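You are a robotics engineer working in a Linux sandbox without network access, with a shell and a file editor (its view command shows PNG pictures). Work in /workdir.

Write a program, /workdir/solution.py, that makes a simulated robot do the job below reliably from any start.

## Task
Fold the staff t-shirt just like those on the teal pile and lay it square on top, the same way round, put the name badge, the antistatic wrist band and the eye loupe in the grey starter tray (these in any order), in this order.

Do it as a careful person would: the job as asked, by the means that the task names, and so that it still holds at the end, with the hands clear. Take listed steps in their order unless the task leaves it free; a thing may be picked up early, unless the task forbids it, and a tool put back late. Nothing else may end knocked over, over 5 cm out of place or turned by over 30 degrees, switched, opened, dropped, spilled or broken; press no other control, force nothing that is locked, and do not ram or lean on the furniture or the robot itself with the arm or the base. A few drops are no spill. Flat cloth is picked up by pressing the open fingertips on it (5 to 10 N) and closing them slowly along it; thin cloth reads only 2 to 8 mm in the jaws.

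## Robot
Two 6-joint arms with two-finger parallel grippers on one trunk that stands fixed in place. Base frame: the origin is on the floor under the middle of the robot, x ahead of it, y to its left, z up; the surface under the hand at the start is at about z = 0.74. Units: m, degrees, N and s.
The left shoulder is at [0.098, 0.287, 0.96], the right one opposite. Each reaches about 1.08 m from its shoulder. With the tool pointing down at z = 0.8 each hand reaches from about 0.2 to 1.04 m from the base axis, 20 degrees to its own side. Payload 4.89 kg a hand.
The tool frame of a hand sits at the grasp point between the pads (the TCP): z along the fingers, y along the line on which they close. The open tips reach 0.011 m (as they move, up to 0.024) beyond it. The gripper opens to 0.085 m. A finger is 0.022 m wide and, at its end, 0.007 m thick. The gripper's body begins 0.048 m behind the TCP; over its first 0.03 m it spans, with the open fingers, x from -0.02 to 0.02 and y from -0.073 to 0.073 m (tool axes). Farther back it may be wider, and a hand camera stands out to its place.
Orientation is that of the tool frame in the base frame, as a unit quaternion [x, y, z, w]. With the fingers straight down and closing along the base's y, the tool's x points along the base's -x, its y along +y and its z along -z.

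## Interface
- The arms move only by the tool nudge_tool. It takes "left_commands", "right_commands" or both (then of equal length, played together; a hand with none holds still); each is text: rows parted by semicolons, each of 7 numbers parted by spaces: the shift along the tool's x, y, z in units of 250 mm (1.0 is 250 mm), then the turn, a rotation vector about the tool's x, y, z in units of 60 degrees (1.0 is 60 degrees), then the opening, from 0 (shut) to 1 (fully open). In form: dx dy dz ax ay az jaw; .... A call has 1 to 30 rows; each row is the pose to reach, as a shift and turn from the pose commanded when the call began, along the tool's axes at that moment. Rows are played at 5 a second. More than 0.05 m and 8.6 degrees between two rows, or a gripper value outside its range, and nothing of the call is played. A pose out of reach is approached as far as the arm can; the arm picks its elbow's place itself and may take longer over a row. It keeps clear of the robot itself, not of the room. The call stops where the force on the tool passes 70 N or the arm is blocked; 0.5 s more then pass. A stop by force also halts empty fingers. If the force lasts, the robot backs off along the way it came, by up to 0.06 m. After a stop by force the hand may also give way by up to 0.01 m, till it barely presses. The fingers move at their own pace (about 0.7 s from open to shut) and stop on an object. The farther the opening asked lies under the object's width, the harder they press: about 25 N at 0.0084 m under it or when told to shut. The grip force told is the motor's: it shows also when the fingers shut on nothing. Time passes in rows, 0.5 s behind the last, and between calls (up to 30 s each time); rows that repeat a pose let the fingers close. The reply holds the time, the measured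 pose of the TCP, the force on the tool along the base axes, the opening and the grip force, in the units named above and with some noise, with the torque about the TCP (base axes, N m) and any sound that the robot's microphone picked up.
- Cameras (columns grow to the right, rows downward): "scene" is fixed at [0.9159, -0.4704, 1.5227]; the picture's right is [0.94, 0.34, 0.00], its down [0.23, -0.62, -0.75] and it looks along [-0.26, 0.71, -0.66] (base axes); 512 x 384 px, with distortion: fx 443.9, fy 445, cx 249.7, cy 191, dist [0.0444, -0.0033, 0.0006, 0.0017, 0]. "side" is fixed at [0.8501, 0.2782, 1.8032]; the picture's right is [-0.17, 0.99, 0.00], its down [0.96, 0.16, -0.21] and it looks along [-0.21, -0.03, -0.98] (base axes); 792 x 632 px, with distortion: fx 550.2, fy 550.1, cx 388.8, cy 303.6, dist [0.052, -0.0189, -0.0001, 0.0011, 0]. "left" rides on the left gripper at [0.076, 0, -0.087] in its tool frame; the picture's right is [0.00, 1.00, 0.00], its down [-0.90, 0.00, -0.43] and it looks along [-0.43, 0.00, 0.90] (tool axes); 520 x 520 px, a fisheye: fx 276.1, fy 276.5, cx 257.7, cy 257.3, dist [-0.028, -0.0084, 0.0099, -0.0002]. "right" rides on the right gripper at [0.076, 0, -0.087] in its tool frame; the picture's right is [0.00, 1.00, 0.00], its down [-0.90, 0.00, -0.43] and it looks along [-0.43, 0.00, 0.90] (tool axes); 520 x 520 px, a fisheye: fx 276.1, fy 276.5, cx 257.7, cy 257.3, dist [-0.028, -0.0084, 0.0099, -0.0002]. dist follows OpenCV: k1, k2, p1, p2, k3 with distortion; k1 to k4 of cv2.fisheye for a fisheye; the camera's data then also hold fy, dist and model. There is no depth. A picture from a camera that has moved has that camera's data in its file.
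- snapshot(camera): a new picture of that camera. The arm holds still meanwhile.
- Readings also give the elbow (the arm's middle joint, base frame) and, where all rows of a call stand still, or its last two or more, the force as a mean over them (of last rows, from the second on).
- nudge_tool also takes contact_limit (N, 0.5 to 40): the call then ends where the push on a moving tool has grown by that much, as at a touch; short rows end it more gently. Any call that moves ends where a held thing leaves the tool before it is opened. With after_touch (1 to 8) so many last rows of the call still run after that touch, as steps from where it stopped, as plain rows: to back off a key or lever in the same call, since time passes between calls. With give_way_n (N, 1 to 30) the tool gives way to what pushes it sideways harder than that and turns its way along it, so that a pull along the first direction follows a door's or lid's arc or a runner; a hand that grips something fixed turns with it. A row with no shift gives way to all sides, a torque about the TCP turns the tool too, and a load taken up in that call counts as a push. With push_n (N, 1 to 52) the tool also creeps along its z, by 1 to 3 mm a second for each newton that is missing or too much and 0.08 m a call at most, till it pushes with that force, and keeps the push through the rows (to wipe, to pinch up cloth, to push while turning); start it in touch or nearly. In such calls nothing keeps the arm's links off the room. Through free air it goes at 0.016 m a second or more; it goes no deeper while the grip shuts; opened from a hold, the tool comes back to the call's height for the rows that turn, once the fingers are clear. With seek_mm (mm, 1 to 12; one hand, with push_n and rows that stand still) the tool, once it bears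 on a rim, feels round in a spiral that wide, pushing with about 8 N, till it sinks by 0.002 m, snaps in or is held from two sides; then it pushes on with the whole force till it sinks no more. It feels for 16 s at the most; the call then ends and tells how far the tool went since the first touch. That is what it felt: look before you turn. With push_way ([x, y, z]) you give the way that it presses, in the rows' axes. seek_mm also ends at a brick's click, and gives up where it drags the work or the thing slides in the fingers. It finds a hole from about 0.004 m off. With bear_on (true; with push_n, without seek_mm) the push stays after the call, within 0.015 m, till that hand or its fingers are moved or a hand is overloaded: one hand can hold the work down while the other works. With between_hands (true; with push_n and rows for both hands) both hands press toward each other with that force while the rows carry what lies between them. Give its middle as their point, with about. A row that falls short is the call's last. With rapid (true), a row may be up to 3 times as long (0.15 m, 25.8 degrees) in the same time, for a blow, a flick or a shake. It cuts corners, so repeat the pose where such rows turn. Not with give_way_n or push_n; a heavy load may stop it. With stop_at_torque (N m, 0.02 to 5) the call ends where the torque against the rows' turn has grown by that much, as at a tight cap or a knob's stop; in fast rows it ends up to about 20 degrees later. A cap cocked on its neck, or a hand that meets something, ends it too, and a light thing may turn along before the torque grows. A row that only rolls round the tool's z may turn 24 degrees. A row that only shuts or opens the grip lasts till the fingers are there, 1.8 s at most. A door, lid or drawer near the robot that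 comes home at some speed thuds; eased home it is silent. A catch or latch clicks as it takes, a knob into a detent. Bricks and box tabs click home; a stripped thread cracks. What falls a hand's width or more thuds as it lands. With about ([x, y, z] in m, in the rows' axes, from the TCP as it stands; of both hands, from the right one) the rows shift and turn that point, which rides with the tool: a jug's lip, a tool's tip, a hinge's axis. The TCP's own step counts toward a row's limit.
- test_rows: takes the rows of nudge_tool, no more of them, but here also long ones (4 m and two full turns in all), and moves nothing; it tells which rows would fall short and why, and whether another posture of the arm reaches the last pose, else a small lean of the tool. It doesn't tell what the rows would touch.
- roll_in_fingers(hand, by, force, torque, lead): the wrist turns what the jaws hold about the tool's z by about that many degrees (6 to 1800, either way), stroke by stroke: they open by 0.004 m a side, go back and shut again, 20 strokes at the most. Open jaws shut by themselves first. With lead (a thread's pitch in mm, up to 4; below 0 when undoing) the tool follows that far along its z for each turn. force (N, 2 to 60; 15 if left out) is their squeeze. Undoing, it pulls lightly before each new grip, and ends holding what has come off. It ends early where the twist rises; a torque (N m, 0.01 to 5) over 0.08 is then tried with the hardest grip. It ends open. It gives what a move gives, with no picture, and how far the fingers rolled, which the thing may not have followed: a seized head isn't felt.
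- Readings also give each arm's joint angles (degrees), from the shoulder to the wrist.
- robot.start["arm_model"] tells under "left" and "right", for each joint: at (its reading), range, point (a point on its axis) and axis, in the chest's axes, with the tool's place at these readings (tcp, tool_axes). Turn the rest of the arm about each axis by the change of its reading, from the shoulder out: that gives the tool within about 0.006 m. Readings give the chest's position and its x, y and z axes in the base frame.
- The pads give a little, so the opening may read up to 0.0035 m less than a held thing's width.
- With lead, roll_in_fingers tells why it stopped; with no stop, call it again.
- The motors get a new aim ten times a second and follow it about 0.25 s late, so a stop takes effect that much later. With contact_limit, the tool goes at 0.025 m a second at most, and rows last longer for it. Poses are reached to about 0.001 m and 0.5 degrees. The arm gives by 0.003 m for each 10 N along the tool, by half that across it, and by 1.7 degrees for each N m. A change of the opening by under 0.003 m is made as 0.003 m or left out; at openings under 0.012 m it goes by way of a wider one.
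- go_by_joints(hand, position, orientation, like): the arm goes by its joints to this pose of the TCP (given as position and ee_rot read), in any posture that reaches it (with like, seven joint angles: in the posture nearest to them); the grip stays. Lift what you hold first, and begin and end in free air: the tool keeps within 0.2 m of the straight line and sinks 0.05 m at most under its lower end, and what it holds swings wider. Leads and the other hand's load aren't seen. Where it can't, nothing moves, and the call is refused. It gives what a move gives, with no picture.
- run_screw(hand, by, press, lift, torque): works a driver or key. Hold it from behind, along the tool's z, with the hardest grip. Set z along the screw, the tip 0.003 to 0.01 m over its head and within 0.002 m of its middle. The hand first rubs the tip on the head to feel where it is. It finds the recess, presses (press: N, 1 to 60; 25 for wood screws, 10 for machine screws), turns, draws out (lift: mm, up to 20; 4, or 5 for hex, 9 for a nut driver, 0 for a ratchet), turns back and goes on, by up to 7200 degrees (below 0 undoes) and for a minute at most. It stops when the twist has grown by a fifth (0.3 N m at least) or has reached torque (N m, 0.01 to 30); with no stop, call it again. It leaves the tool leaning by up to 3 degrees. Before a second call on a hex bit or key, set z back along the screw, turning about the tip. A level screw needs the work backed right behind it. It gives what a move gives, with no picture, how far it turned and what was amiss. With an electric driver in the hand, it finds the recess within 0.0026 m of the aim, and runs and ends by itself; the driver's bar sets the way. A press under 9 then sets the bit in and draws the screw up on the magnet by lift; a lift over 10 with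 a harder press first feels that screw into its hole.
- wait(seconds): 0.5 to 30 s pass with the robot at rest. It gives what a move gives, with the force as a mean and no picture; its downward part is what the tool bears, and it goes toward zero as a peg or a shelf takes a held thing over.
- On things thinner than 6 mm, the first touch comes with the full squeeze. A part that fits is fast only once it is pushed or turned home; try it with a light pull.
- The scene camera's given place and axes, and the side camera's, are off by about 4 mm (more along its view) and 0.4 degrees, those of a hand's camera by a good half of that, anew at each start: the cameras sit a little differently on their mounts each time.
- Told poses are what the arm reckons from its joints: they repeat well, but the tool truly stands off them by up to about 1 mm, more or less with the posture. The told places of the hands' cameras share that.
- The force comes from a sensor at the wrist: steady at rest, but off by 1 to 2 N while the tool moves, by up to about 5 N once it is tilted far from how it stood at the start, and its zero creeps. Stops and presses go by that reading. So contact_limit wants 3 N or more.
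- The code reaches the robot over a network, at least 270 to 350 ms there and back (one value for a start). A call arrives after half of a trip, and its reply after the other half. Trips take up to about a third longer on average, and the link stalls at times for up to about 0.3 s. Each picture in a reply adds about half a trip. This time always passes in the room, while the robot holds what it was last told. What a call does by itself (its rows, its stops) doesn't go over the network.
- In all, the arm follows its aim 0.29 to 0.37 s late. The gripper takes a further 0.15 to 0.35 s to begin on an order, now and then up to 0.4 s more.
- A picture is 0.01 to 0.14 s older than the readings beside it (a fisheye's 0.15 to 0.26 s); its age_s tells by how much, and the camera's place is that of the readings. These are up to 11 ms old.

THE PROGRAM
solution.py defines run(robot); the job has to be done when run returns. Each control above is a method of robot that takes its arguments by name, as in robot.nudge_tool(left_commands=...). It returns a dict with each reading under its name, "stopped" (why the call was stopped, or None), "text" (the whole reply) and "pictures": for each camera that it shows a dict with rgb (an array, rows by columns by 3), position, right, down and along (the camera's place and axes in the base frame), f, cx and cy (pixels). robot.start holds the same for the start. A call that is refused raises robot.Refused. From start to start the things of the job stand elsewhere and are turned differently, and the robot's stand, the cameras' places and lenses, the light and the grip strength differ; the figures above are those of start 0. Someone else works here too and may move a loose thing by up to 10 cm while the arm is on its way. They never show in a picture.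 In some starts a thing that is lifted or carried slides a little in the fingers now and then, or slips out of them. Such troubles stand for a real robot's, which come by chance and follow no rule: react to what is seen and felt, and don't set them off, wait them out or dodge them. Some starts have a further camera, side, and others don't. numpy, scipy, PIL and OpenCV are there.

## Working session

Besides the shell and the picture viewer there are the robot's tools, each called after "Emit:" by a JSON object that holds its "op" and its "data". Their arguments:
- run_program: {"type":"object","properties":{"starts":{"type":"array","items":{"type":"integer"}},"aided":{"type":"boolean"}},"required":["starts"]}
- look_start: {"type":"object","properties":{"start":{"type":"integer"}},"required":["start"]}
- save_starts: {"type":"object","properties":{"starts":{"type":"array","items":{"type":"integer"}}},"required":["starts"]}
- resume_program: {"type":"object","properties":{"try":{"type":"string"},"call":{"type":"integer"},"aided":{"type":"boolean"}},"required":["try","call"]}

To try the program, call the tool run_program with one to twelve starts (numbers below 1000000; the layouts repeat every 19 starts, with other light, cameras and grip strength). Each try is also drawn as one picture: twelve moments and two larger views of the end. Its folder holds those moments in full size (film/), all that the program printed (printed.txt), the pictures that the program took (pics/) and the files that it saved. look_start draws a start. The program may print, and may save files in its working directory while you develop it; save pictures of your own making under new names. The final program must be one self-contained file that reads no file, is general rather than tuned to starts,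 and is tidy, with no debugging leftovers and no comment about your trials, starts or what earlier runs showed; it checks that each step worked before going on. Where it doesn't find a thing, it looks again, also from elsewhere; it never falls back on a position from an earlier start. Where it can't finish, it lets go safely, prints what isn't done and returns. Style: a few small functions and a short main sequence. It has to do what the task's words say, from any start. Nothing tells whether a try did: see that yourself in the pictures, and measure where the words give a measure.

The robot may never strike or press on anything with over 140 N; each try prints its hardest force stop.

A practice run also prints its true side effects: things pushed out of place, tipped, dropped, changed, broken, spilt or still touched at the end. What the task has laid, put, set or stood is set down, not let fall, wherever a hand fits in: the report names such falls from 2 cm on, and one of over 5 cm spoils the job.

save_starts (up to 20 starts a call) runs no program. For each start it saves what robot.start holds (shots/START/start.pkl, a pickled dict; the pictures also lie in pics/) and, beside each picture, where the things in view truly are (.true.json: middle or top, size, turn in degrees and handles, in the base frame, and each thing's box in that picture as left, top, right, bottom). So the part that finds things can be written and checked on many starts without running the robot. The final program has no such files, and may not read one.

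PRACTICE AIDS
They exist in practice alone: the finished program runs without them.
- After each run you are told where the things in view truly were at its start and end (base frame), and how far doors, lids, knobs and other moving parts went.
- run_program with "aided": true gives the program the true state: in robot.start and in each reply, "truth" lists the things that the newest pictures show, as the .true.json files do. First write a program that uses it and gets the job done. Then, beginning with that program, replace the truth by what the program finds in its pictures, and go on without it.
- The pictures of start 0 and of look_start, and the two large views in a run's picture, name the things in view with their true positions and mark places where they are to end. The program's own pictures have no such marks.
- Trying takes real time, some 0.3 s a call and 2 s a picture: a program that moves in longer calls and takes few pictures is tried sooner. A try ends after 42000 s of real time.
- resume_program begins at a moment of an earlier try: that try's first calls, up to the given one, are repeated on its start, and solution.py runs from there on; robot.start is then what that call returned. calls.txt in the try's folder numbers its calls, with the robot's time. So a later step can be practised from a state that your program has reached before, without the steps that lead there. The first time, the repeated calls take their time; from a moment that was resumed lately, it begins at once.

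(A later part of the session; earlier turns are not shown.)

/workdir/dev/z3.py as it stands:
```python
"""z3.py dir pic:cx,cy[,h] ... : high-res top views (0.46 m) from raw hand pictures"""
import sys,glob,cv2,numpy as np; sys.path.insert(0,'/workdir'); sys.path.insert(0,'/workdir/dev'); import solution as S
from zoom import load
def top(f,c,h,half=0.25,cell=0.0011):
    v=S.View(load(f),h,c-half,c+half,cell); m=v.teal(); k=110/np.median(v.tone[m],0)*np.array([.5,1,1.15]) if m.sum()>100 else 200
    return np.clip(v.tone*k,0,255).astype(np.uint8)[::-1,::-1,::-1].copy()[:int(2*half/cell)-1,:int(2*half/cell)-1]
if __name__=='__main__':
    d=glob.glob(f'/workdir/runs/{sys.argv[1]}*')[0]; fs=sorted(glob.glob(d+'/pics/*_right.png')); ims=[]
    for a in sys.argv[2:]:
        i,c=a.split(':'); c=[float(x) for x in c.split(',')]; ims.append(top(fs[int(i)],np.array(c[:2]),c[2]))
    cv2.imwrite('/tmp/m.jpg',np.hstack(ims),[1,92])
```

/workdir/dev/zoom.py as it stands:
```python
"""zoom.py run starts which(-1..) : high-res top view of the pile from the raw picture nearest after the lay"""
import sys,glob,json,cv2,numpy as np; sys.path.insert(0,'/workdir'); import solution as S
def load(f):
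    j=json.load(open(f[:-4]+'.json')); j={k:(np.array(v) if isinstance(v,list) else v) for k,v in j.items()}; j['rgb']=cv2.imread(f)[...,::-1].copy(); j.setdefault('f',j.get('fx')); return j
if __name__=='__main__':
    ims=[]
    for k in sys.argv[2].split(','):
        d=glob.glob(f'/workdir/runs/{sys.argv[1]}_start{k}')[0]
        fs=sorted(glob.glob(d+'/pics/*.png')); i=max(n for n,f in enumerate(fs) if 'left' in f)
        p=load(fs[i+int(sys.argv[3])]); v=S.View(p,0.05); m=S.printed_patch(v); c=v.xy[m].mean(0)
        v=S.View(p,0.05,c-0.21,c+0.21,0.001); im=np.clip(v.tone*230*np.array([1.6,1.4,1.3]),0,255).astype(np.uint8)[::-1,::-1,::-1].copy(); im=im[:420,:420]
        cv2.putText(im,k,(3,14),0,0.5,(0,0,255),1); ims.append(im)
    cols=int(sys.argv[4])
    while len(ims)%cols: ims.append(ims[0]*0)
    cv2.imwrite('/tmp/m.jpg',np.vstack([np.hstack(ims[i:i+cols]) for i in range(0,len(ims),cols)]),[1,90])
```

```bash
cd /workdir; cat src/c_see.py src/e_things.py
```

```text
# ---------------------------------------------------------------- seeing

def project(picture, points):
    """Pixels of base-frame points in a hand camera's fisheye picture."""
    d = points - picture['position']
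    x, y, z = d @ picture['right'], d @ picture['down'], d @ picture['along']
    r = np.hypot(x, y) + 1e-9
    t = np.arctan2(r, z)
    scale = t * np.polyval([*picture['dist'][::-1], 1], t * t) / r
    return picture['cx'] + picture['f'] * x * scale, picture['cy'] + picture['fy'] * y * scale


class View:
    """A picture laid on a level plane: rows run along x and columns along y."""

    def __init__(self, picture, height=0.004, low=(0.1, -1.0), high=(1.35, 0.62), cell=CELL):
        self.picture, self.low, self.cell = picture, np.array(low), cell
        self.xy = np.stack(np.meshgrid(*[np.arange(a, b, cell) for a, b in zip(low, high)], indexing='ij'), -1)
        u, v = project(picture, np.dstack([self.xy, np.full(self.xy.shape[:2], TABLE + height)]))
        rgb = cv2.GaussianBlur(picture['rgb'].astype(np.float32), (0, 0), 0.6)
        self.rgb = cv2.remap(rgb, u.astype(np.float32), v.astype(np.float32), cv2.INTER_LINEAR) + 2
        du, dv = (u - picture['cx']) / picture['f'], (v - picture['cy']) / picture['fy']
        self.seen = (np.hypot(du, dv) < 1.02) & (u > 2) & (u < rgb.shape[1] - 3) & (v > 2) \
            & ((dv < 0.1) | (dv < 0.45) & (np.abs(du) < 0.3))
        self.tone = self.rgb / bench_colour(picture)

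    def index(self, xy):
        return np.moveaxis((np.asarray(xy) - self.low) / self.cell, -1, 0)

    def sample(self, image, xy):
        return ndimage.map_coordinates(image.astype(np.float32), self.index(xy), order=1, mode='nearest')

    def teal(self):
        red, green, blue = np.moveaxis(self.tone, -1, 0)
        return self.seen & (blue > 1.3 * red) & (blue > 1.04 * green) & (blue < 1.6 * green) & (green > 1.12 * red)

    def patches(self, without=False):
        """All teal patches, with their print and their folds' shadows filled in."""
        mask = ndimage.binary_fill_holes(morph(self.teal() & ~np.asarray(without), cv2.MORPH_CLOSE, 2))
        return morph(mask, cv2.MORPH_OPEN, 2)

    def cloth(self, without=False):
        return largest(self.patches(without))

    def lettering(self, cloth):
        """Points of the white and of the yellow line of the print."""
        red, _, blue = np.moveaxis(self.tone, -1, 0)
        inside = morph(cloth, cv2.MORPH_ERODE, 5)
        bright = inside & (red > 1.9 * np.median(red[cloth]))
        return self.xy[bright & (blue > 0.95 * red)], self.xy[bright & (blue < 0.75 * red)]


def bench_colour(picture):
    """The colour of the bright, unclipped, cream parts of a picture: its white balance and exposure."""
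    rgb = cv2.blur(picture['rgb'], (5, 5))[::4, ::4].reshape(-1, 3).astype(float) + 2
    red, green, blue = rgb.T
    cream = (rgb.max(1) < 252) & (red > 0.85 * green) & (red < 1.22 * green) & (blue < 0.97 * green) & (green > 60)
    if cream.sum() < 50:
        return np.array([200.0, 190.0, 160.0])
    return np.median(rgb[cream & (green >= np.median(green[cream]))], axis=0)


def morph(mask, operation, radius):
    disc = cv2.getStructuringElement(cv2.MORPH_ELLIPSE, (2 * radius + 1,) * 2)
    return cv2.morphologyEx(mask.astype(np.uint8), operation, disc) > 0


def largest(mask):
    labels, count = ndimage.label(mask)
    return labels == 1 + np.argmax(np.bincount(labels.ravel())[1:]) if count else mask


def depth_inside(view, mask):
    """Signed distance to a mask's outline, positive inside."""
    return (ndimage.distance_transform_edt(mask) - ndimage.distance_transform_edt(~mask) - (mask - 0.5)) * view.cell


class Frame:
    """Where a shirt lies: the point between its collar's tips, and the heading from there to its hem."""

    def __init__(self, origin, down):
        self.origin, self.down = np.array(origin, float), down
        self.axes = np.array([ray(down - 90), ray(down)])

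    def world(self, uv):
        return self.origin + np.asarray(uv) @ self.axes

    def local(self, xy):
        return (np.asarray(xy) - self.origin) @ self.axes.T


def mirrored(corners):
    return [(-u, v) for u, v in corners[::-1]]


def match_outline(view, cloth, blind, corners, guess, shift, turn, unseen=0.008):
    """Fit a stretch of the shirt's outline to the cloth's; returns its Frame and the mean miss."""
    points, depths = [], []
    for a, b in zip(np.array(corners[:-1]), np.array(corners[1:])):
        inward = unit([a[1] - b[1], b[0] - a[0]])
        for t in np.linspace(0, 1, int(np.linalg.norm(b - a) / 0.012) + 3)[1:-1]:
            points += [a + (b - a) * t + inward * depth for depth in (-0.008, 0.008)]
            depths += [-0.008, 0.008]
    middle = np.mean(points, axis=0)
    points, depth = np.array(points) - middle, np.where(blind, np.nan, depth_inside(view, cloth))
    centre, down, step = guess.world(middle), guess.down, 0.012
    while step > 0.0005:
        grid = np.arange(-shift, shift + 1e-6, step)
        centres = centre + np.stack(np.meshgrid(grid, grid), -1).reshape(-1, 1, 2)
        trials = []
        for angle in down + np.arange(-turn, turn + 1e-6, step * 250):
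            rows, columns = np.rint(view.index(centres + Frame((0, 0), angle).world(points))).astype(int)
            found = depth[rows.clip(0, depth.shape[0] - 1), columns.clip(0, depth.shape[1] - 1)]
            miss = np.nan_to_num(np.minimum(np.abs(found - depths), 0.02), nan=unseen).mean(1)
            trials.append((miss.min(), angle, *centres[miss.argmin(), 0]))
        miss, down, *centre = min(trials)
        shift, turn, step = step, step * 250, step / 3
    return Frame(centre - Frame((0, 0), down).world(middle), down), miss


def front_edge(view):
    """The x at which the bench top begins."""
    red, green, _ = np.moveaxis(view.tone, -1, 0)
    top = view.seen & (green > 0.6) & (red < 1.15 * green) | view.teal()
    share = (top - 0.5 * view.seen)[:, np.abs(view.xy[0, :, 1]) < 0.4].sum(1)
    return view.xy[np.convolve(share, [1] * 12 + [-1] * 12, 'same').argmax(), 0, 0]


def lobe(view, cloth, allowed):
    """A spot just inside the cloth's most protruding part, and the heading across that part."""
    bulk = depth_inside(view, cloth) > 0.7 * depth_inside(view, cloth).max()
    out = ndimage.distance_transform_edt(~bulk) * cloth * allowed
    if not out.any():
        raise Trouble('the shirt is not to be seen')
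    return tip_of(view, cloth, view.xy[np.unravel_index(out.argmax(), out.shape)])


def cuff_of(view, cloth, blind):
    """The tip of a sleeve that lies open, if there is one."""
    if cloth.sum() * view.cell ** 2 < 0.1:
        return None
    guess = Frame(view.xy[cloth].mean(0), 0)
    fitted = [(*match_outline(view, cloth, blind, corners, guess, 0.42, 180, 0.02), side)
              for corners, side in ((SLEEVE, 1), (mirrored(SLEEVE), -1))]
    shirt, miss, side = min(fitted, key=lambda fit: fit[1])
    note('sleeve', miss); cuff_of.miss = miss, shirt.world(SLEEVE if side > 0 else mirrored(SLEEVE))  # DBG
    return tip_of(view, cloth, shirt.world((side * (CUFF_TOP[0] + 0.03), CUFF_TOP[1]))) if miss < 0.0085 else None


def tip_of(view, cloth, toward):
    """A spot just inside the end of the cloth that is nearest to a place, and the heading across that end."""
    points = view.xy[cloth]
    if not len(points):
        raise Trouble('the shirt is not to be seen')
    end = points[np.linalg.norm(points - toward, axis=1).argmin()]
    inward = unit(points[np.linalg.norm(points - end, axis=1) < 0.05].mean(0) - end)
    return end + 0.018 * inward, heading(inward) + 90


def printed_patch(view):
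    """The teal patch that shows the most print."""
    labels, _ = ndimage.label(view.patches())
    patches = [labels == i for i in np.nonzero(np.bincount(labels.ravel()) * view.cell ** 2 > 0.03)[0] if i]
    if not any(all(map(len, view.lettering(patch))) for patch in patches):
        raise Trouble('the pile is not to be seen')
    return max(patches, key=lambda patch: len(view.lettering(patch)[0]))


def middle_of_pile(picture):
    view = View(picture, 0.04)
    return view.xy[printed_patch(view)].mean(0)


def edge(frame, points, axis, sign, span):
    """Where cloth ends along one axis of a frame (the top end if sign is 1), at both ends of a span of the other."""
    local, stations = frame.local(points), np.linspace(*span, 15)
    ends = [(s, sign * np.max(sign * local[close, axis]))
            for s in stations if (close := np.abs(local[:, 1 - axis] - s) < 0.004).any()]
    if len(ends) < 8:
        raise Trouble('an edge of the shirt is not where it should be')
    slope, offset, *_ = stats.theilslopes(*np.transpose(ends)[::-1], method='joint')
    return offset + slope * np.array(span)


class Pile:
    """The pile's top: its height, its size and a Frame at its middle that points from collar to fold."""

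    def __init__(self, picture, height):
        view = View(picture, height - 0.005)
        mask = printed_patch(view)
        white, yellow = (points.mean(0) for points in view.lettering(mask))
        centre, _, angle = cv2.minAreaRect(view.xy[mask].astype(np.float32))
        self.frame = Frame(centre, angle + 90 * round((heading(yellow - white) - angle) / 90))
        self.height, self.size = height, np.ptp(self.frame.local(view.xy[mask]), axis=0)
        self.follow(picture, centre)
        self.home = self.frame

    def follow(self, picture, guess):
        """Find the pile again near a place, by its sides and its fold."""
        view = View(picture, self.height - 0.005)
        outline = np.array([(1, -0.7), (1, 1), (-1, 1), (-1, -0.7)]) * self.size / 2
        self.frame, miss = match_outline(view, view.patches(), ~view.seen, outline, Frame(guess, self.frame.down), 0.12, 15)
        note('pile', miss)  # DBG

    def covers(self, xy, margin):
        return (np.abs(self.frame.local(xy)) < self.size / 2 + margin).all(-1)
# ---------------------------------------------------------------- the small things

class Thing(NamedTuple):
    width: float      # between the jaws
    height: float
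    mark: tuple       # size of the part by which it is recognised
    contrast: float   # how much that part stands out at least
    slot: tuple = ()  # its place in the tray


TRAY = Thing(0.13, 0.03, (0.138, 0.198), 0.45)
THINGS = {'name badge': Thing(0.024, 0.016, (0.024, 0.07), 0.63, (-0.029, -0.048)),
          'wrist band': Thing(0.056, 0.019, (0.056, 0.056), 0.3, (0.014, 0.012)),
          'eye loupe': Thing(0.037, 0.034, (0.024, 0.024), 0.5, (-0.016, 0.065))}
CARRY = 0.04          # how high above its place in the tray a small thing is carried


def likeness(view, name, in_tray):
    """How much each spot looks like this thing's mark."""
    red, green, blue = np.moveaxis(view.tone, -1, 0)
    if name == 'wrist band':
        return np.clip((blue / green - 1.2) / 0.5, 0, 1)
    if name == 'eye loupe':
        return np.clip((blue / red - 1.17) / 0.08, 0, 1) * np.clip(green / 0.15 - 2, 0, 1) * (blue > green)
    if in_tray:
        return 2 * np.log(ndimage.grey_closing(green, 7))
    coolness = np.where((green < 1.12 * red) & (green > 0.3), blue / red, 1)
    if name == 'name badge':
        coolness /= cv2.medianBlur(np.clip(150 * coolness, 1, 255).astype(np.uint8), 71) / 150
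    return np.clip((coolness - 1.02) / 0.08, 0, 1)


def stencil(name, angle, cell):
    """Weights that compare a thing's mark, turned by an angle, with what lies around it."""
    size = np.array(THINGS.get(name, TRAY).mark)
    half = int((np.hypot(*size) / 2 + 0.012) / cell)
    grid = np.stack(np.mgrid[-half:half + 1, -half:half + 1], -1) * cell
    out = (np.abs(Frame((0, 0), angle).local(grid)) - size / 2).max(-1)
    if size[0] == size[1]:
        out = np.linalg.norm(grid, axis=-1) - size[0] / 2
    if name == 'wrist band':
        out = np.maximum(out, -0.006 - out)
    inside, around = out <= 0, (out > 0) & (out < 0.01)
    return inside / inside.sum() - around / around.sum()


def find(picture, name, centre, reach, tray=None, in_tray=False):
    """The Frame of a thing within reach of a place, outside a tray or in it; None if it is not there."""
    thing, cell = THINGS.get(name, TRAY), 0.001 if name in THINGS else CELL
    view = View(picture, thing.height, np.subtract(centre, reach + 0.11), np.add(centre, reach + 0.11), cell)
    score = likeness(view, name, in_tray).astype(np.float32) * view.seen
    allowed = (np.abs(view.xy - centre) < reach).all(-1)
    if tray:
        out = (np.abs(tray.local(view.xy)) - np.array(TRAY.mark) / 2).max(-1)
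        allowed &= out < -0.01 if in_tray else out > 0.008
    trials = []
    for angle in range(0, 180, 2) if thing.mark[0] < thing.mark[1] else [90]:
        contrast = cv2.GaussianBlur(cv2.filter2D(score, -1, stencil(name, angle, cell)), (0, 0), 1) * allowed
        trials.append((contrast.max(), angle, *view.xy.reshape(-1, 2)[contrast.argmax()]))
    contrast, angle, *middle = max(trials)
    find.contrast, find.frame = contrast, Frame(middle, angle)  # DBG
    note(name, in_tray, contrast, np.array(middle), angle)  # DBG
    return Frame(middle, angle) if contrast > thing.contrast else None


def survey_things(arms, front):
    """The tray, and each thing that is not in it with its Frame, or None if it is not seen from anywhere."""
    for x, y, height in (0.27, 0.26, 0.3), (0.16, 0.2, 0.24), (0.36, 0.2, 0.24):
        picture = arms.look('left', (front + x, y), height)
        tray, outside = find(picture, 'tray', (front + 0.3, 0.29), 0.24), dict.fromkeys(THINGS)
        for name in THINGS if tray else ():
            outside[name] = find(picture, name, (front + 0.27, 0.29), 0.25, tray)
            if not outside[name] and find(picture, name, tray.origin, 0.11, tray, in_tray=True):
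                del outside[name]
        if not outside or any(outside.values()):
            break
    return tray, outside


def holding(thing, xy, floor, yaw, tilt, lean):
    """The pose of a hand that has a thing between its pads, with the fingertips just clear of the floor."""
    rot = tool(yaw, tilt, yaw) * Rotation.from_euler('x', lean, degrees=True)
    across, closing, along = rot.as_matrix().T
    low = 0.002 + 0.011 * abs(across[2]) + (thing.width / 2 + 0.012) * abs(closing[2])
    return above(xy, floor + thing.height / 2) + along * (low - thing.height / 2) / along[2], rot


def plan_carry(name, lying, tray, turn):
    """The least leaning pair of poses in which the left hand can take a thing and set it in the tray."""
    thing = THINGS[name]
    yaws = [lying.down - 180, lying.down] if thing.mark[0] < thing.mark[1] else [turn - 90]
    choices = [(abs(tilt) + 3 * abs(lean) + abs(yaw + 90) / 10, yaw, tilt, lean)
               for yaw in yaws for tilt in range(-54, 1, 3) for lean in range(-21, 22, 3)]
    for _, yaw, tilt, lean in sorted(choices):
        take = holding(thing, lying.origin, 0, yaw, tilt, lean)
        put = holding(thing, tray.world(thing.slot), 0.004, tray.down - 180, tilt, lean)
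        if all(fits('left', p + [0, 0, lift], rot) for p, rot in (take, put) for lift in (0, 0.1)):
            return take, put
    raise Trouble(f'the {name} is out of reach')


def approach(arms, name, lying, tray, turn):
    """Hover over a thing until it is seen to lie where the hand is about to take it; returns the two poses."""
    for _ in range(3):
        (p, rot), _ = plan_carry(name, lying, tray, turn)
        arms.go({'left': dict(at=p - rot.apply([0, 0, 0.02]) + [0, 0, 0.1], rot=rot, jaw=1)}, {'rows': 2})
        was, lying = lying, find(arms.picture('left'), name, lying.origin, 0.12, tray)
        if not lying:
            break
        if np.linalg.norm(lying.origin - was.origin) < 0.02:
            return plan_carry(name, lying, tray, turn)
    raise Trouble(f'the {name} is no longer where it was')


def set_down(arms, p, rot):
    """Carry the held thing over a pose and lower it until it touches; returns how far above the pose that was."""
    arms.go({'left': dict(at=[*arms.place('left')[:2], p[2] + CARRY], rot=arms.rot('left')), 'step': 0.02},
            {'left': dict(at=p + [0, 0, CARRY], rot=rot), 'step': 0.025}, {'rows': 2})
    arms.go({'left': dict(at=p - [0, 0, 0.004], rot=rot), 'step': 0.004}, contact_limit=3.5)
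    return arms.place('left')[2] - p[2]


def put_in_tray(arms, name, lying, tray, turn):
    width = THINGS[name].width
    take, put = approach(arms, name, lying, tray, turn)
    arms.go({'left': dict(at=take[0] + [0, 0, 0.04], rot=take[1], jaw=min(1, (width + 0.026) / 0.085)), 'rows': 4})
    if arms.go({'left': dict(at=take[0], rot=take[1]), 'step': 0.005}, contact_limit=6):
        raise Trouble(f'something is in the way of the fingers at the {name}')
    arms.go({'left': dict(jaw=(width - 0.012) / 0.085), 'rows': 4})
    if abs(arms.width('left') - width) > 0.008:
        raise Trouble(f'the {name} is not in the jaws')
    if set_down(arms, *put) > 0.02:
        set_down(arms, *take)
        raise Trouble(f'something is in the way of the {name} in the tray')
    arms.let_go('left', opening=(width + 0.012) / 0.085)


def fill_tray(arms, front):
    """Put the small things in the tray; returns the names of those that are not seen in it in the end."""
    tries = dict.fromkeys(THINGS, 0)
    while True:
        tray, outside = survey_things(arms, front)
        name = min((name for name in outside if outside[name] and tries[name] < 5), key=tries.get, default=None)
        if not name:
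            return list(outside)
        try:
            put_in_tray(arms, name, outside[name], tray, (0, 0, 40, -40, 75)[tries[name]])
        except Trouble as trouble:
            print(f'{name}: {trouble}')
            arms.let_go('left', opening=min(1, max(arms.width('left'), THINGS[name].width) / 0.085 + 0.15))
        tries[name] += 1
```

```bash
cd /workdir; cat dev/len.py; cat dev/z4.py; cat dev/tr.py; ls runs | tail -40; python3 dev/len.py 042 532 574 577 583 590
```

```text
import sys,glob,re,numpy as np
def entries(d):
    E=[]
    for l in open(d+'/trace.txt'):
        if l.startswith('   t='):
            m=re.search(r't=([\d.]+).* l\[(.*?)\] f.*? w([\d.]+) r\[(.*?)\] f.*? w([\d.]+)',l)
            E.append(dict(t=float(m[1]),l=np.array(eval(m[2])),r=np.array(eval(m[4])),w=(float(m[3]),float(m[5])),push='push_n' in l,tag=''))
        elif l.startswith('        own'):
            m=re.search(r'own (.*) neck (.*) open (.*) top (.*) corners (.*)',l); E[-1].update(own=np.array(eval(m[1])),neck=np.array(eval(m[2])),top=float(m[4]),c=np.array(eval(m[5])))
        elif l.startswith('# PILE'): E[-1]['tag']=l.split()[2]
    return E
if __name__=='__main__':
  for k in sys.argv[2:]:
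    E=entries(glob.glob(f'/workdir/runs/{sys.argv[1]}_start{k}')[0]); tags=[i for i,e in enumerate(E) if e['tag']=='past']
    i=tags[-1] if tags else 7; print('==',k)
    for e in E[i-6:i+6]:
        if 'c' not in e: continue
        c=e['c'][np.argsort(np.linalg.norm(e['c']-e['neck'],axis=1))]; f=c[2:].mean(0); s=c[:2].mean(0); tip=(e['l']+e['r'])/2-[0,0,0.024]; d=lambda a,b:round(float(np.linalg.norm(a-b)),3)
        print(e['t'],e['tag'] or ('push' if e['push'] else ''),e['w'],'neck-fold',d(e['neck'],f),'hem-fold',[d(h,f) for h in e['own'][:2]],'tip-fold',d(tip,f),'tip-neck',d(tip,e['neck']),'cuff-fold',d(e['own'][2:].mean(0),f),'fold z',f[2].round(3),'top',e['top'])
"""z4.py run tag k... : high-res top views of the pile at a report"""
import sys,glob,cv2,numpy as np; sys.path.insert(0,'/workdir'); sys.path.insert(0,'/workdir/dev'); import solution as S
from zoom import load
from z3 import top
def reports(d):
    out=[]; last=None
    P=[(f,load(f)) for f in sorted(glob.glob(d+'/pics/*_right.png'))]
    for l in open(d+'/trace.txt'):
        if l.startswith('   t='): last=np.array(eval(l.split(' r')[1].split(' f')[0])); 
        if l.startswith('# PILE'):
            w=l.replace('[','').replace(']','').replace(',','').split(); out.append((w[2],np.array(w[3:5],float),float(w[5]),np.array(w[6:8],float),float(w[8]),last))
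    res=[]; i=0
    for tag,o,dn,sz,h,last in out:
        while abs(np.linalg.norm(P[i][1]['position']-last)-0.1155)>0.0015 or abs(P[i][1]['position'][1]-last[1])>0.03: i+=1
        res.append((tag,P[i][0],S.Frame(o,dn),sz,h)); i+=1
    return res
if __name__=='__main__':
    ims=[]
    for k in sys.argv[3:]:
        for tag,f,fr,sz,h in reports(glob.glob(f'/workdir/runs/{sys.argv[1]}_start{k}')[0]):
            if tag in sys.argv[2].split(','):
                im=top(f,fr.origin,h+0.02,0.25,0.0014); cv2.putText(im,k+' '+tag,(3,14),0,0.5,(0,0,255),1); ims.append(im)
    while len(ims)%4: ims.append(ims[0]*0)
    cv2.imwrite('/tmp/m.jpg',np.vstack([np.hstack(ims[i:i+4]) for i in range(0,len(ims),4)]),[1,90])
import sys,glob,re
# tr.py run start first last : trace entries (numbered) with own corners only
f=glob.glob(f'/workdir/runs/{sys.argv[1]}_start{sys.argv[2]}/trace.txt')[0]; E=[]
for l in open(f):
    if l.startswith('   t='): E.append(l.strip())
    elif l.startswith('        own') and E: E[-1]+='\n      '+(l.strip() if '-c' in sys.argv else l.strip().split(' corners')[0])
    elif E and '-n' in sys.argv: E[-1]+='\n'+l.rstrip()
a,b=float(sys.argv[3]),float(sys.argv[4])
for e in E:
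    t=float(e[2:].split('/')[0])
    if a<=t<=b: print(re.sub(r", 'push_way.*?\]",'',e).replace(', ',',')[:520])
024_start460
024_start461
024_start462
024_start465
024_start467
024_start476
024_start483
024_start487
024_start490
024_start493
025_start487
026_start487
027_start487
028_start487
029_start487
030_start487
031_start487
032_start487
033_start487
034_start487
035_start0
036_start0
037_start0
038_start487
039_start487
040_start0
041_start0
042_start532
042_start540
042_start549
042_start553
042_start563
042_start569
042_start574
042_start577
042_start583
042_start590
042_start595
042_start604
043_start0
== 532
271.6  (79.9, 79.9) neck-fold 0.342 hem-fold [0.298, 0.285] tip-fold 0.296 tip-neck 0.049 cuff-fold 0.207 fold z 0.751 top 0.779
274.7 push (7.8, 4.1) neck-fold 0.331 hem-fold [0.296, 0.281] tip-fold 0.261 tip-neck 0.07 cuff-fold 0.205 fold z 0.751 top 0.782
279.1  (5.9, 3.7) neck-fold 0.24 hem-fold [0.262, 0.233] tip-fold 0.236 tip-neck 0.067 cuff-fold 0.147 fold z 0.879 top 1.135
285.4  (5.9, 3.3) neck-fold 0.252 hem-fold [0.283, 0.249] tip-fold 0.258 tip-neck 0.072 cuff-fold 0.161 fold z 0.862 top 1.137
291.0  (6.3, 3.3) neck-fold 0.237 hem-fold [0.282, 0.26] tip-fold 0.254 tip-neck 0.052 cuff-fold 0.154 fold z 0.799 top 0.848
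294.5  (51.4, 51.1) neck-fold 0.278 hem-fold [0.288, 0.266] tip-fold 0.308 tip-neck 0.117 cuff-fold 0.157 fold z 0.797 top 0.829
299.9 past (51.4, 85.1) neck-fold 0.278 hem-fold [0.288, 0.266] tip-fold 0.487 tip-neck 0.554 cuff-fold 0.157 fold z 0.797 top 0.829
305.3  (51.4, 51.1) neck-fold 0.279 hem-fold [0.289, 0.267] tip-fold 0.028 tip-neck 0.254 cuff-fold 0.157 fold z 0.795 top 0.828
312.4 push (4.8, 8.1) neck-fold 0.266 hem-fold [0.275, 0.254] tip-fold 0.016 tip-neck 0.254 cuff-fold 0.141 fold z 0.798 top 0.821
315.6  (4.4, 6.7) neck-fold 0.277 hem-fold [0.313, 0.298] tip-fold 0.022 tip-neck 0.261 cuff-fold 0.164 fold z 0.798 top 0.83
318.8  (42.5, 42.9) neck-fold 0.285 hem-fold [0.32, 0.305] tip-fold 0.086 tip-neck 0.279 cuff-fold 0.172 fold z 0.798 top 0.829
324.1 laid (42.5, 85.1) neck-fold 0.285 hem-fold [0.32, 0.305] tip-fold 0.506 tip-neck 0.502 cuff-fold 0.172 fold z 0.798 top 0.829
== 574
238.4  (80.0, 80.0) neck-fold 0.34 hem-fold [0.282, 0.28] tip-fold 0.284 tip-neck 0.057 cuff-fold 0.205 fold z 0.75 top 0.791
242.0 push (6.0, 4.4) neck-fold 0.329 hem-fold [0.284, 0.272] tip-fold 0.247 tip-neck 0.083 cuff-fold 0.205 fold z 0.752 top 0.788
246.3  (5.5, 4.4) neck-fold 0.256 hem-fold [0.257, 0.264] tip-fold 0.254 tip-neck 0.089 cuff-fold 0.169 fold z 0.857 top 1.136
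252.6  (5.5, 3.9) neck-fold 0.246 hem-fold [0.25, 0.262] tip-fold 0.259 tip-neck 0.085 cuff-fold 0.163 fold z 0.857 top 1.136
258.1  (5.5, 3.9) neck-fold 0.195 hem-fold [0.235, 0.25] tip-fold 0.239 tip-neck 0.066 cuff-fold 0.156 fold z 0.79 top 0.852
261.3  (38.4, 38.0) neck-fold 0.282 hem-fold [0.279, 0.249] tip-fold 0.26 tip-neck 0.121 cuff-fold 0.156 fold z 0.79 top 0.826
266.6 past (38.4, 84.9) neck-fold 0.282 hem-fold [0.279, 0.249] tip-fold 0.45 tip-neck 0.557 cuff-fold 0.156 fold z 0.79 top 0.826
271.8  (51.5, 50.8) neck-fold 0.283 hem-fold [0.28, 0.25] tip-fold 0.01 tip-neck 0.285 cuff-fold 0.157 fold z 0.788 top 0.825
281.6 push (0.0, 6.4) neck-fold 0.288 hem-fold [0.281, 0.253] tip-fold 0.006 tip-neck 0.285 cuff-fold 0.159 fold z 0.784 top 0.817
283.6  (63.9, 6.4) neck-fold 0.282 hem-fold [0.276, 0.248] tip-fold 0.005 tip-neck 0.282 cuff-fold 0.153 fold z 0.789 top 0.824
292.2 push (2.3, 6.4) neck-fold 0.286 hem-fold [0.281, 0.253] tip-fold 0.007 tip-neck 0.281 cuff-fold 0.157 fold z 0.784 top 0.817
295.6  (2.1, 2.1) neck-fold 0.307 hem-fold [0.316, 0.287] tip-fold 0.011 tip-neck 0.298 cuff-fold 0.18 fold z 0.79 top 0.828
== 577
318.9  (80.1, 80.5) neck-fold 0.348 hem-fold [0.302, 0.308] tip-fold 0.304 tip-neck 0.046 cuff-fold 0.206 fold z 0.754 top 0.785
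323.9 push (5.9, 7.3) neck-fold 0.331 hem-fold [0.278, 0.294] tip-fold 0.268 tip-neck 0.064 cuff-fold 0.206 fold z 0.754 top 0.787
329.1  (4.9, 5.9) neck-fold 0.261 hem-fold [0.293, 0.292] tip-fold 0.258 tip-neck 0.054 cuff-fold 0.169 fold z 0.861 top 1.145
335.5  (4.9, 5.3) neck-fold 0.171 hem-fold [0.2, 0.213] tip-fold 0.169 tip-neck 0.053 cuff-fold 0.069 fold z 0.956 top 1.145
341.2  (4.9, 5.3) neck-fold 0.256 hem-fold [0.286, 0.274] tip-fold 0.249 tip-neck 0.042 cuff-fold 0.165 fold z 0.8 top 0.832
343.9  (38.8, 38.5) neck-fold 0.278 hem-fold [0.298, 0.298] tip-fold 0.266 tip-neck 0.123 cuff-fold 0.166 fold z 0.798 top 0.826
349.3 past (38.8, 84.7) neck-fold 0.278 hem-fold [0.298, 0.298] tip-fold 0.466 tip-neck 0.587 cuff-fold 0.166 fold z 0.798 top 0.826
354.6  (50.8, 50.8) neck-fold 0.278 hem-fold [0.297, 0.298] tip-fold 0.013 tip-neck 0.271 cuff-fold 0.166 fold z 0.794 top 0.826
360.1 push (8.0, 3.5) neck-fold 0.269 hem-fold [0.288, 0.29] tip-fold 0.008 tip-neck 0.268 cuff-fold 0.158 fold z 0.782 top 0.822
363.3  (6.6, 3.2) neck-fold 0.29 hem-fold [0.313, 0.329] tip-fold 0.014 tip-neck 0.282 cuff-fold 0.17 fold z 0.791 top 0.829
366.5  (43.0, 42.3) neck-fold 0.297 hem-fold [0.319, 0.336] tip-fold 0.089 tip-neck 0.299 cuff-fold 0.177 fold z 0.791 top 0.825
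371.6 laid (42.7, 85.1) neck-fold 0.297 hem-fold [0.319, 0.336] tip-fold 0.476 tip-neck 0.508 cuff-fold 0.177 fold z 0.791 top 0.825
== 583
248.4  (80.0, 80.0) neck-fold 0.344 hem-fold [0.314, 0.278] tip-fold 0.292 tip-neck 0.054 cuff-fold 0.209 fold z 0.749 top 0.784
252.7 push (6.8, 6.8) neck-fold 0.322 hem-fold [0.306, 0.27] tip-fold 0.255 tip-neck 0.067 cuff-fold 0.207 fold z 0.749 top 0.784
257.0  (6.5, 6.5) neck-fold 0.262 hem-fold [0.313, 0.259] tip-fold 0.255 tip-neck 0.065 cuff-fold 0.179 fold z 0.852 top 1.15
263.6  (6.5, 6.5) neck-fold 0.253 hem-fold [0.312, 0.257] tip-fold 0.256 tip-neck 0.063 cuff-fold 0.169 fold z 0.858 top 1.15
269.2  (6.5, 6.5) neck-fold 0.22 hem-fold [0.247, 0.252] tip-fold 0.246 tip-neck 0.049 cuff-fold 0.17 fold z 0.79 top 0.835
272.2  (38.4, 38.4) neck-fold 0.291 hem-fold [0.314, 0.257] tip-fold 0.27 tip-neck 0.127 cuff-fold 0.171 fold z 0.79 top 0.834
277.6 past (38.4, 85.1) neck-fold 0.291 hem-fold [0.314, 0.257] tip-fold 0.469 tip-neck 0.554 cuff-fold 0.171 fold z 0.79 top 0.834
282.6  (51.7, 51.1) neck-fold 0.291 hem-fold [0.314, 0.257] tip-fold 0.022 tip-neck 0.283 cuff-fold 0.172 fold z 0.787 top 0.833
295.0 push (8.0, 7.2) neck-fold 0.287 hem-fold [0.31, 0.252] tip-fold 0.019 tip-neck 0.281 cuff-fold 0.167 fold z 0.784 top 0.825
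298.4  (4.4, 6.8) neck-fold 0.302 hem-fold [0.322, 0.269] tip-fold 0.025 tip-neck 0.29 cuff-fold 0.171 fold z 0.796 top 0.825
301.5  (42.4, 42.8) neck-fold 0.311 hem-fold [0.332, 0.277] tip-fold 0.093 tip-neck 0.301 cuff-fold 0.181 fold z 0.791 top 0.823
306.7 laid (42.4, 85.1) neck-fold 0.311 hem-fold [0.332, 0.277] tip-fold 0.495 tip-neck 0.488 cuff-fold 0.181 fold z 0.791 top 0.823
== 590
265.4  (80.9, 80.3) neck-fold 0.333 hem-fold [0.305, 0.279] tip-fold 0.298 tip-neck 0.038 cuff-fold 0.2 fold z 0.752 top 0.777
268.4 push (3.5, 3.5) neck-fold 0.306 hem-fold [0.299, 0.27] tip-fold 0.266 tip-neck 0.044 cuff-fold 0.2 fold z 0.75 top 0.782
272.8  (3.5, 3.5) neck-fold 0.287 hem-fold [0.302, 0.247] tip-fold 0.262 tip-neck 0.034 cuff-fold 0.155 fold z 0.858 top 1.155
279.1  (3.5, 3.2) neck-fold 0.284 hem-fold [0.298, 0.245] tip-fold 0.264 tip-neck 0.039 cuff-fold 0.15 fold z 0.86 top 1.152
284.7  (3.5, 3.2) neck-fold 0.246 hem-fold [0.24, 0.255] tip-fold 0.258 tip-neck 0.033 cuff-fold 0.15 fold z 0.801 top 0.829
287.9  (38.3, 38.0) neck-fold 0.281 hem-fold [0.305, 0.256] tip-fold 0.27 tip-neck 0.109 cuff-fold 0.15 fold z 0.798 top 0.823
293.3 past (38.3, 84.7) neck-fold 0.281 hem-fold [0.305, 0.256] tip-fold 0.465 tip-neck 0.576 cuff-fold 0.15 fold z 0.798 top 0.823
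298.8  (51.6, 50.8) neck-fold 0.282 hem-fold [0.305, 0.257] tip-fold 0.022 tip-neck 0.264 cuff-fold 0.151 fold z 0.798 top 0.82
304.9 push (6.1, 6.7) neck-fold 0.264 hem-fold [0.292, 0.245] tip-fold 0.012 tip-neck 0.258 cuff-fold 0.139 fold z 0.786 top 0.817
308.1  (5.2, 6.7) neck-fold 0.285 hem-fold [0.316, 0.26] tip-fold 0.02 tip-neck 0.272 cuff-fold 0.15 fold z 0.794 top 0.825
311.1  (43.2, 42.9) neck-fold 0.294 hem-fold [0.326, 0.268] tip-fold 0.093 tip-neck 0.288 cuff-fold 0.16 fold z 0.79 top 0.819
316.4 laid (43.2, 84.7) neck-fold 0.294 hem-fold [0.326, 0.268] tip-fold 0.473 tip-neck 0.503 cuff-fold 0.16 fold z 0.79 top 0.819
```

```bash
cd /workdir; diff dev/d_shirt_038.py dev/d_shirt_039.py; cat runs/038_start487/printed.txt; ls runs/038_start487 runs/034_start487; cat runs/034_start487/printed.txt
```

```text
228,229c228,229
<         signs = np.array([-1, 1]) * np.sign(self.frame.axes[0] @ (1, -1))
<         return np.array([edge(self.frame, self.points, 0, sign, (v - 0.02, v + 0.02)).mean() - sign * INSET for sign in signs])
---
>         return np.array([edge(self.frame, self.points, 0, sign, (v - 0.02, v + 0.02)).mean() - sign * INSET
>                          for sign in (-1, 1)])
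231,234c231,234
<     def shoulder(self, u):
<         """The level at which it begins, this far from its middle line."""
<         across, along = self.frame.local(self.points).T
<         return along[np.abs(across - u) < 0.006].min()
---
>     def corners(self, inside):
>         """The spots for both hands, this far inside the end that is away from the collar."""
>         us = self.sides(self.length / 2 - 0.04)
>         return dict(zip(SIDE, np.transpose([us, edge(self.frame, self.points, 1, 1, us) - inside])))
245,246c245,248
< def fold_shoulders(arms, strip):
<     """Fold the strip's shoulders over its hem; returns a Frame at about the middle of what that makes.
---
> def take_across(arms, frame, spots, height, opening):
>     """Pinch a folded shirt at two spots, closing along its length."""
>     arms.pinch(opening, 0.003, **{hand: (above(frame.world(spot), height), frame.down + 180 * (spot[1] > 0))
>                                   for hand, spot in spots.items()})
248c250,254
<     Lifting the shoulders first draws the hem back from the lane's end, which leaves room for the collar.
---
> 
> def fold_hem(arms, strip):
>     """Fold the strip's hem up to its shoulders; returns a Frame at about the middle of what that makes.
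> 
>     Lifting the hem first draws the shoulders a hand's width nearer, into the left hand's reach.
250,260c256,274
<     half, frame = strip.length / 2, strip.frame
<     spots = {hand: (u, strip.shoulder(u) + 0.022) for hand, u in zip(SIDE, strip.sides(0.1 - half))}
<     log('shoulders', np.array(list(spots.values())) + (0, half))  # DBG
<     arms.pinch(0.55, 0.003, **{hand: (above(frame.world(spots[hand]), 0.007), frame.down + turn)
<                                for hand, turn in zip(SIDE, (-50, 0))})
<     arms.go({hand: dict(at=arms.place(hand) + [0, 0, 0.25], tilt=27 * (hand == 'left')) for hand in SIDE} | {'step': 0.03})
<     shift = strip.sides(half - 0.1).mean() - np.mean([u for u, _ in spots.values()])
<     goals = {hand: frame.world((u + shift - 0.003 * SIDE[hand], -v - V['short'])) for hand, (u, v) in spots.items()}
<     arms.yaw.update(left=0)
<     fold_over(arms, goals, 0.025, 0.06 * frame.axes[1], 15)
<     return Frame(frame.world((0, half - 0.2)), frame.down - 180)
---
>     spots, top = strip.corners(0.014), -strip.length / 2
>     take_across(arms, strip.frame, spots, 0.007, 0.5)
>     arms.go({hand: dict(at=arms.place(hand) + [0, 0, 0.215], tilt=21 * (hand == 'left')) for hand in SIDE} | {'step': 0.03})
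>     shift = strip.sides(top + 0.1).mean() - np.mean([u for u, _ in spots.values()])
>     goals = {hand: strip.frame.world((u + shift - 0.003 * SIDE[hand], top + V['goal'])) for hand, (u, _) in spots.items()}
>     fold_over(arms, goals, 0.025, -0.06 * strip.frame.axes[1], 21)
>     return Frame(strip.frame.world((0, top + 0.26)), strip.frame.down)
> 
> 
> def draw_aside(arms, bench, folded):
>     """Draw the folded shirt by its fold to the lane's left end, to make room for the pile; returns its new Frame."""
>     spots = folded.corners(0.018)
>     take_across(arms, folded.frame, spots, 0.012, 0.5)
>     goal = Frame((folded.frame.origin[0], bench.left - 0.01 - folded.length / 2), 90)
>     arms.go(*[{hand: dict(at=above(frame.world(spots[hand] + (0, shift)), height), tilt=12 * (hand == 'left')) for hand in SIDE} | {'step': 0.03}
>               for frame, shift, height in ((folded.frame, 0.02, 0.04), (goal, -0.045, 0.035), (goal, -0.02, 0.02))])
>     arms.check('left', 'right')
>     arms.let_go('left', 'right', opening=0.5, comb=(0, 0.025))
>     return goal
278c292
<     """Carry the folded shirt by its shoulders and the hem under them, and lay it with its collar past the pile's end.
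---
>     """Hang the folded shirt by its shoulders and the hem on them, and lay it face up with its collar past the pile's end.
282,283c296,297
<     gap, drop = V['gap'], 0.66 - folded.length - V['bite']     # the hem's half, less what the jaws gather of it
<     v = folded.length / 2 - drop - gap / 2
---
>     depth, gap = max(2 * folded.length - 0.66 + V['bite'], 0.08), V['gap']      # from the collar to just past the hem
>     v, drop = depth - gap / 2 - folded.length / 2, folded.length - depth + 0.012
285,289c299,303
<     arms.pinch(gap / 0.085, 0.003, **{hand: (above(folded.frame.world((u, v)), 0.014), folded.frame.down) for hand, u in zip(SIDE, us)})
<     span, first, last = np.ptp(us), wrap(folded.frame.down + 90), wrap(pile.frame.down + 90)
<     end, high = 0.008 - pile.size[1] / 2, pile.height + drop + 0.06
<     lifted, start = folded.frame.world((us.mean(), v + 0.1)), pile.frame.world((0, end + drop + 0.024))
<     arms.go(abreast(folded.frame.world((us.mean(), v + 0.06)), first, span, 0.17), abreast(lifted, first, span, high), {'rows': 3})
---
>     take_across(arms, folded.frame, {hand: (u, v) for hand, u in zip(SIDE, us)}, 0.014, gap / 0.085)
>     span, first, last = np.ptp(us), folded.frame.down - 90, wrap(pile.frame.down + 90)
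>     end, high = -V['past'] - pile.size[1] / 2, pile.height + drop + 0.06
>     lifted, start = folded.frame.world((0, v + 0.17)), pile.frame.world((0, end + drop + 0.02))
>     arms.go(abreast(folded.frame.world((us.mean(), v + 0.09)), first, span, 0.17), abreast(lifted, first, span, high), {'rows': 3})
291d304
<     arms.picture('scene')  # DBG
295c308
<               for short, height in ((drop + 0.024, drop + 0.01), (drop - 0.06, drop - 0.05), (0.03, 0.075), (0, 0.03))])
---
>               for short, height in ((drop + 0.02, drop + 0.01), (drop - 0.06, drop - 0.05), (0.25 * drop, 0.25 * drop + 0.035), (0, V['low']))])
297,298c310,311
<     arms.let_go('left', 'right', opening=0.6)
<     return end + drop
---
>     arms.let_go('left', 'right', opening=0.6, comb=-V['comb'] * pile.frame.axes[1])
>     return end + drop - 0.01
305c318
<     arms.pinch(0.6, 0.003, **{hand: (above(pile.frame.world((SIDE[hand] * span / 2, level - 0.018)), pile.height + 0.012),
---
>     arms.pinch(0.6, 0.003, **{hand: (above(pile.frame.world((SIDE[hand] * span / 2, level - 0.018)), pile.height + 0.018),
307c320
<     goal = pile.size[1] / 2 - 0.023 + (folded.length - 0.376) / 2
---
>     goal = pile.size[1] / 2 - 0.023 + (folded.length - 0.362) / 2
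327c340,341
<     folded = look_at(arms, bench, fold_shoulders(arms, strip), 'double')
---
>     folded = look_at(arms, bench, fold_hem(arms, strip), 'double')
>     folded = look_at(arms, bench, draw_aside(arms, bench, folded), 'aside')
strip 88 w [0.265, 0.269] l 0.673 skew -0.0 out 0.01
shoulders [[-0.11, 0.029], [0.111, 0.032]]
pinch 5.6 4.0
double -92 w [0.312, 0.292] l 0.349 skew -0.006 out 0.017
slid [-0.012, 0.007] 183.0
slid [-0.016, 0.012] 180.3
pile [0.647, -0.32] 180.333 [0.702, 0.019]
pinch 6.8 7.6
laid over [0.022, 0.038] [0.014, -0.001] print [0.022, -0.058] 1
pinch 2.0 5.6
again 4.0
laid over [0.027, -0.009] [0.022, 0.005] print [0.018, 0.038] 5
runs/034_start487:
calls.txt
film
film.png
pics
printed.txt
solution.py
trace.txt
v01_aside.png
v02_laid.png

runs/038_start487:
calls.txt
film
film.png
pics
printed.txt
solution.py
trace.txt
v01_strip.png
v02_double.png
v03_laid.png
v04_laid.png
aside 91 w [0.286, 0.28] l 0.37 skew -0.005 out 0.008
pinch 7.2 7.6
laid over [0.035, 0.017] [0.037, 0.024] print
```

```bash
cd /workdir; python3 dev/z4.py 042 past,laid 532 574 577 583 590 540; ls -la /tmp/m.jpg
```

```text
-rw-r--r-- 1 agent agent 209750 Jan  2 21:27 /tmp/m.jpg
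```

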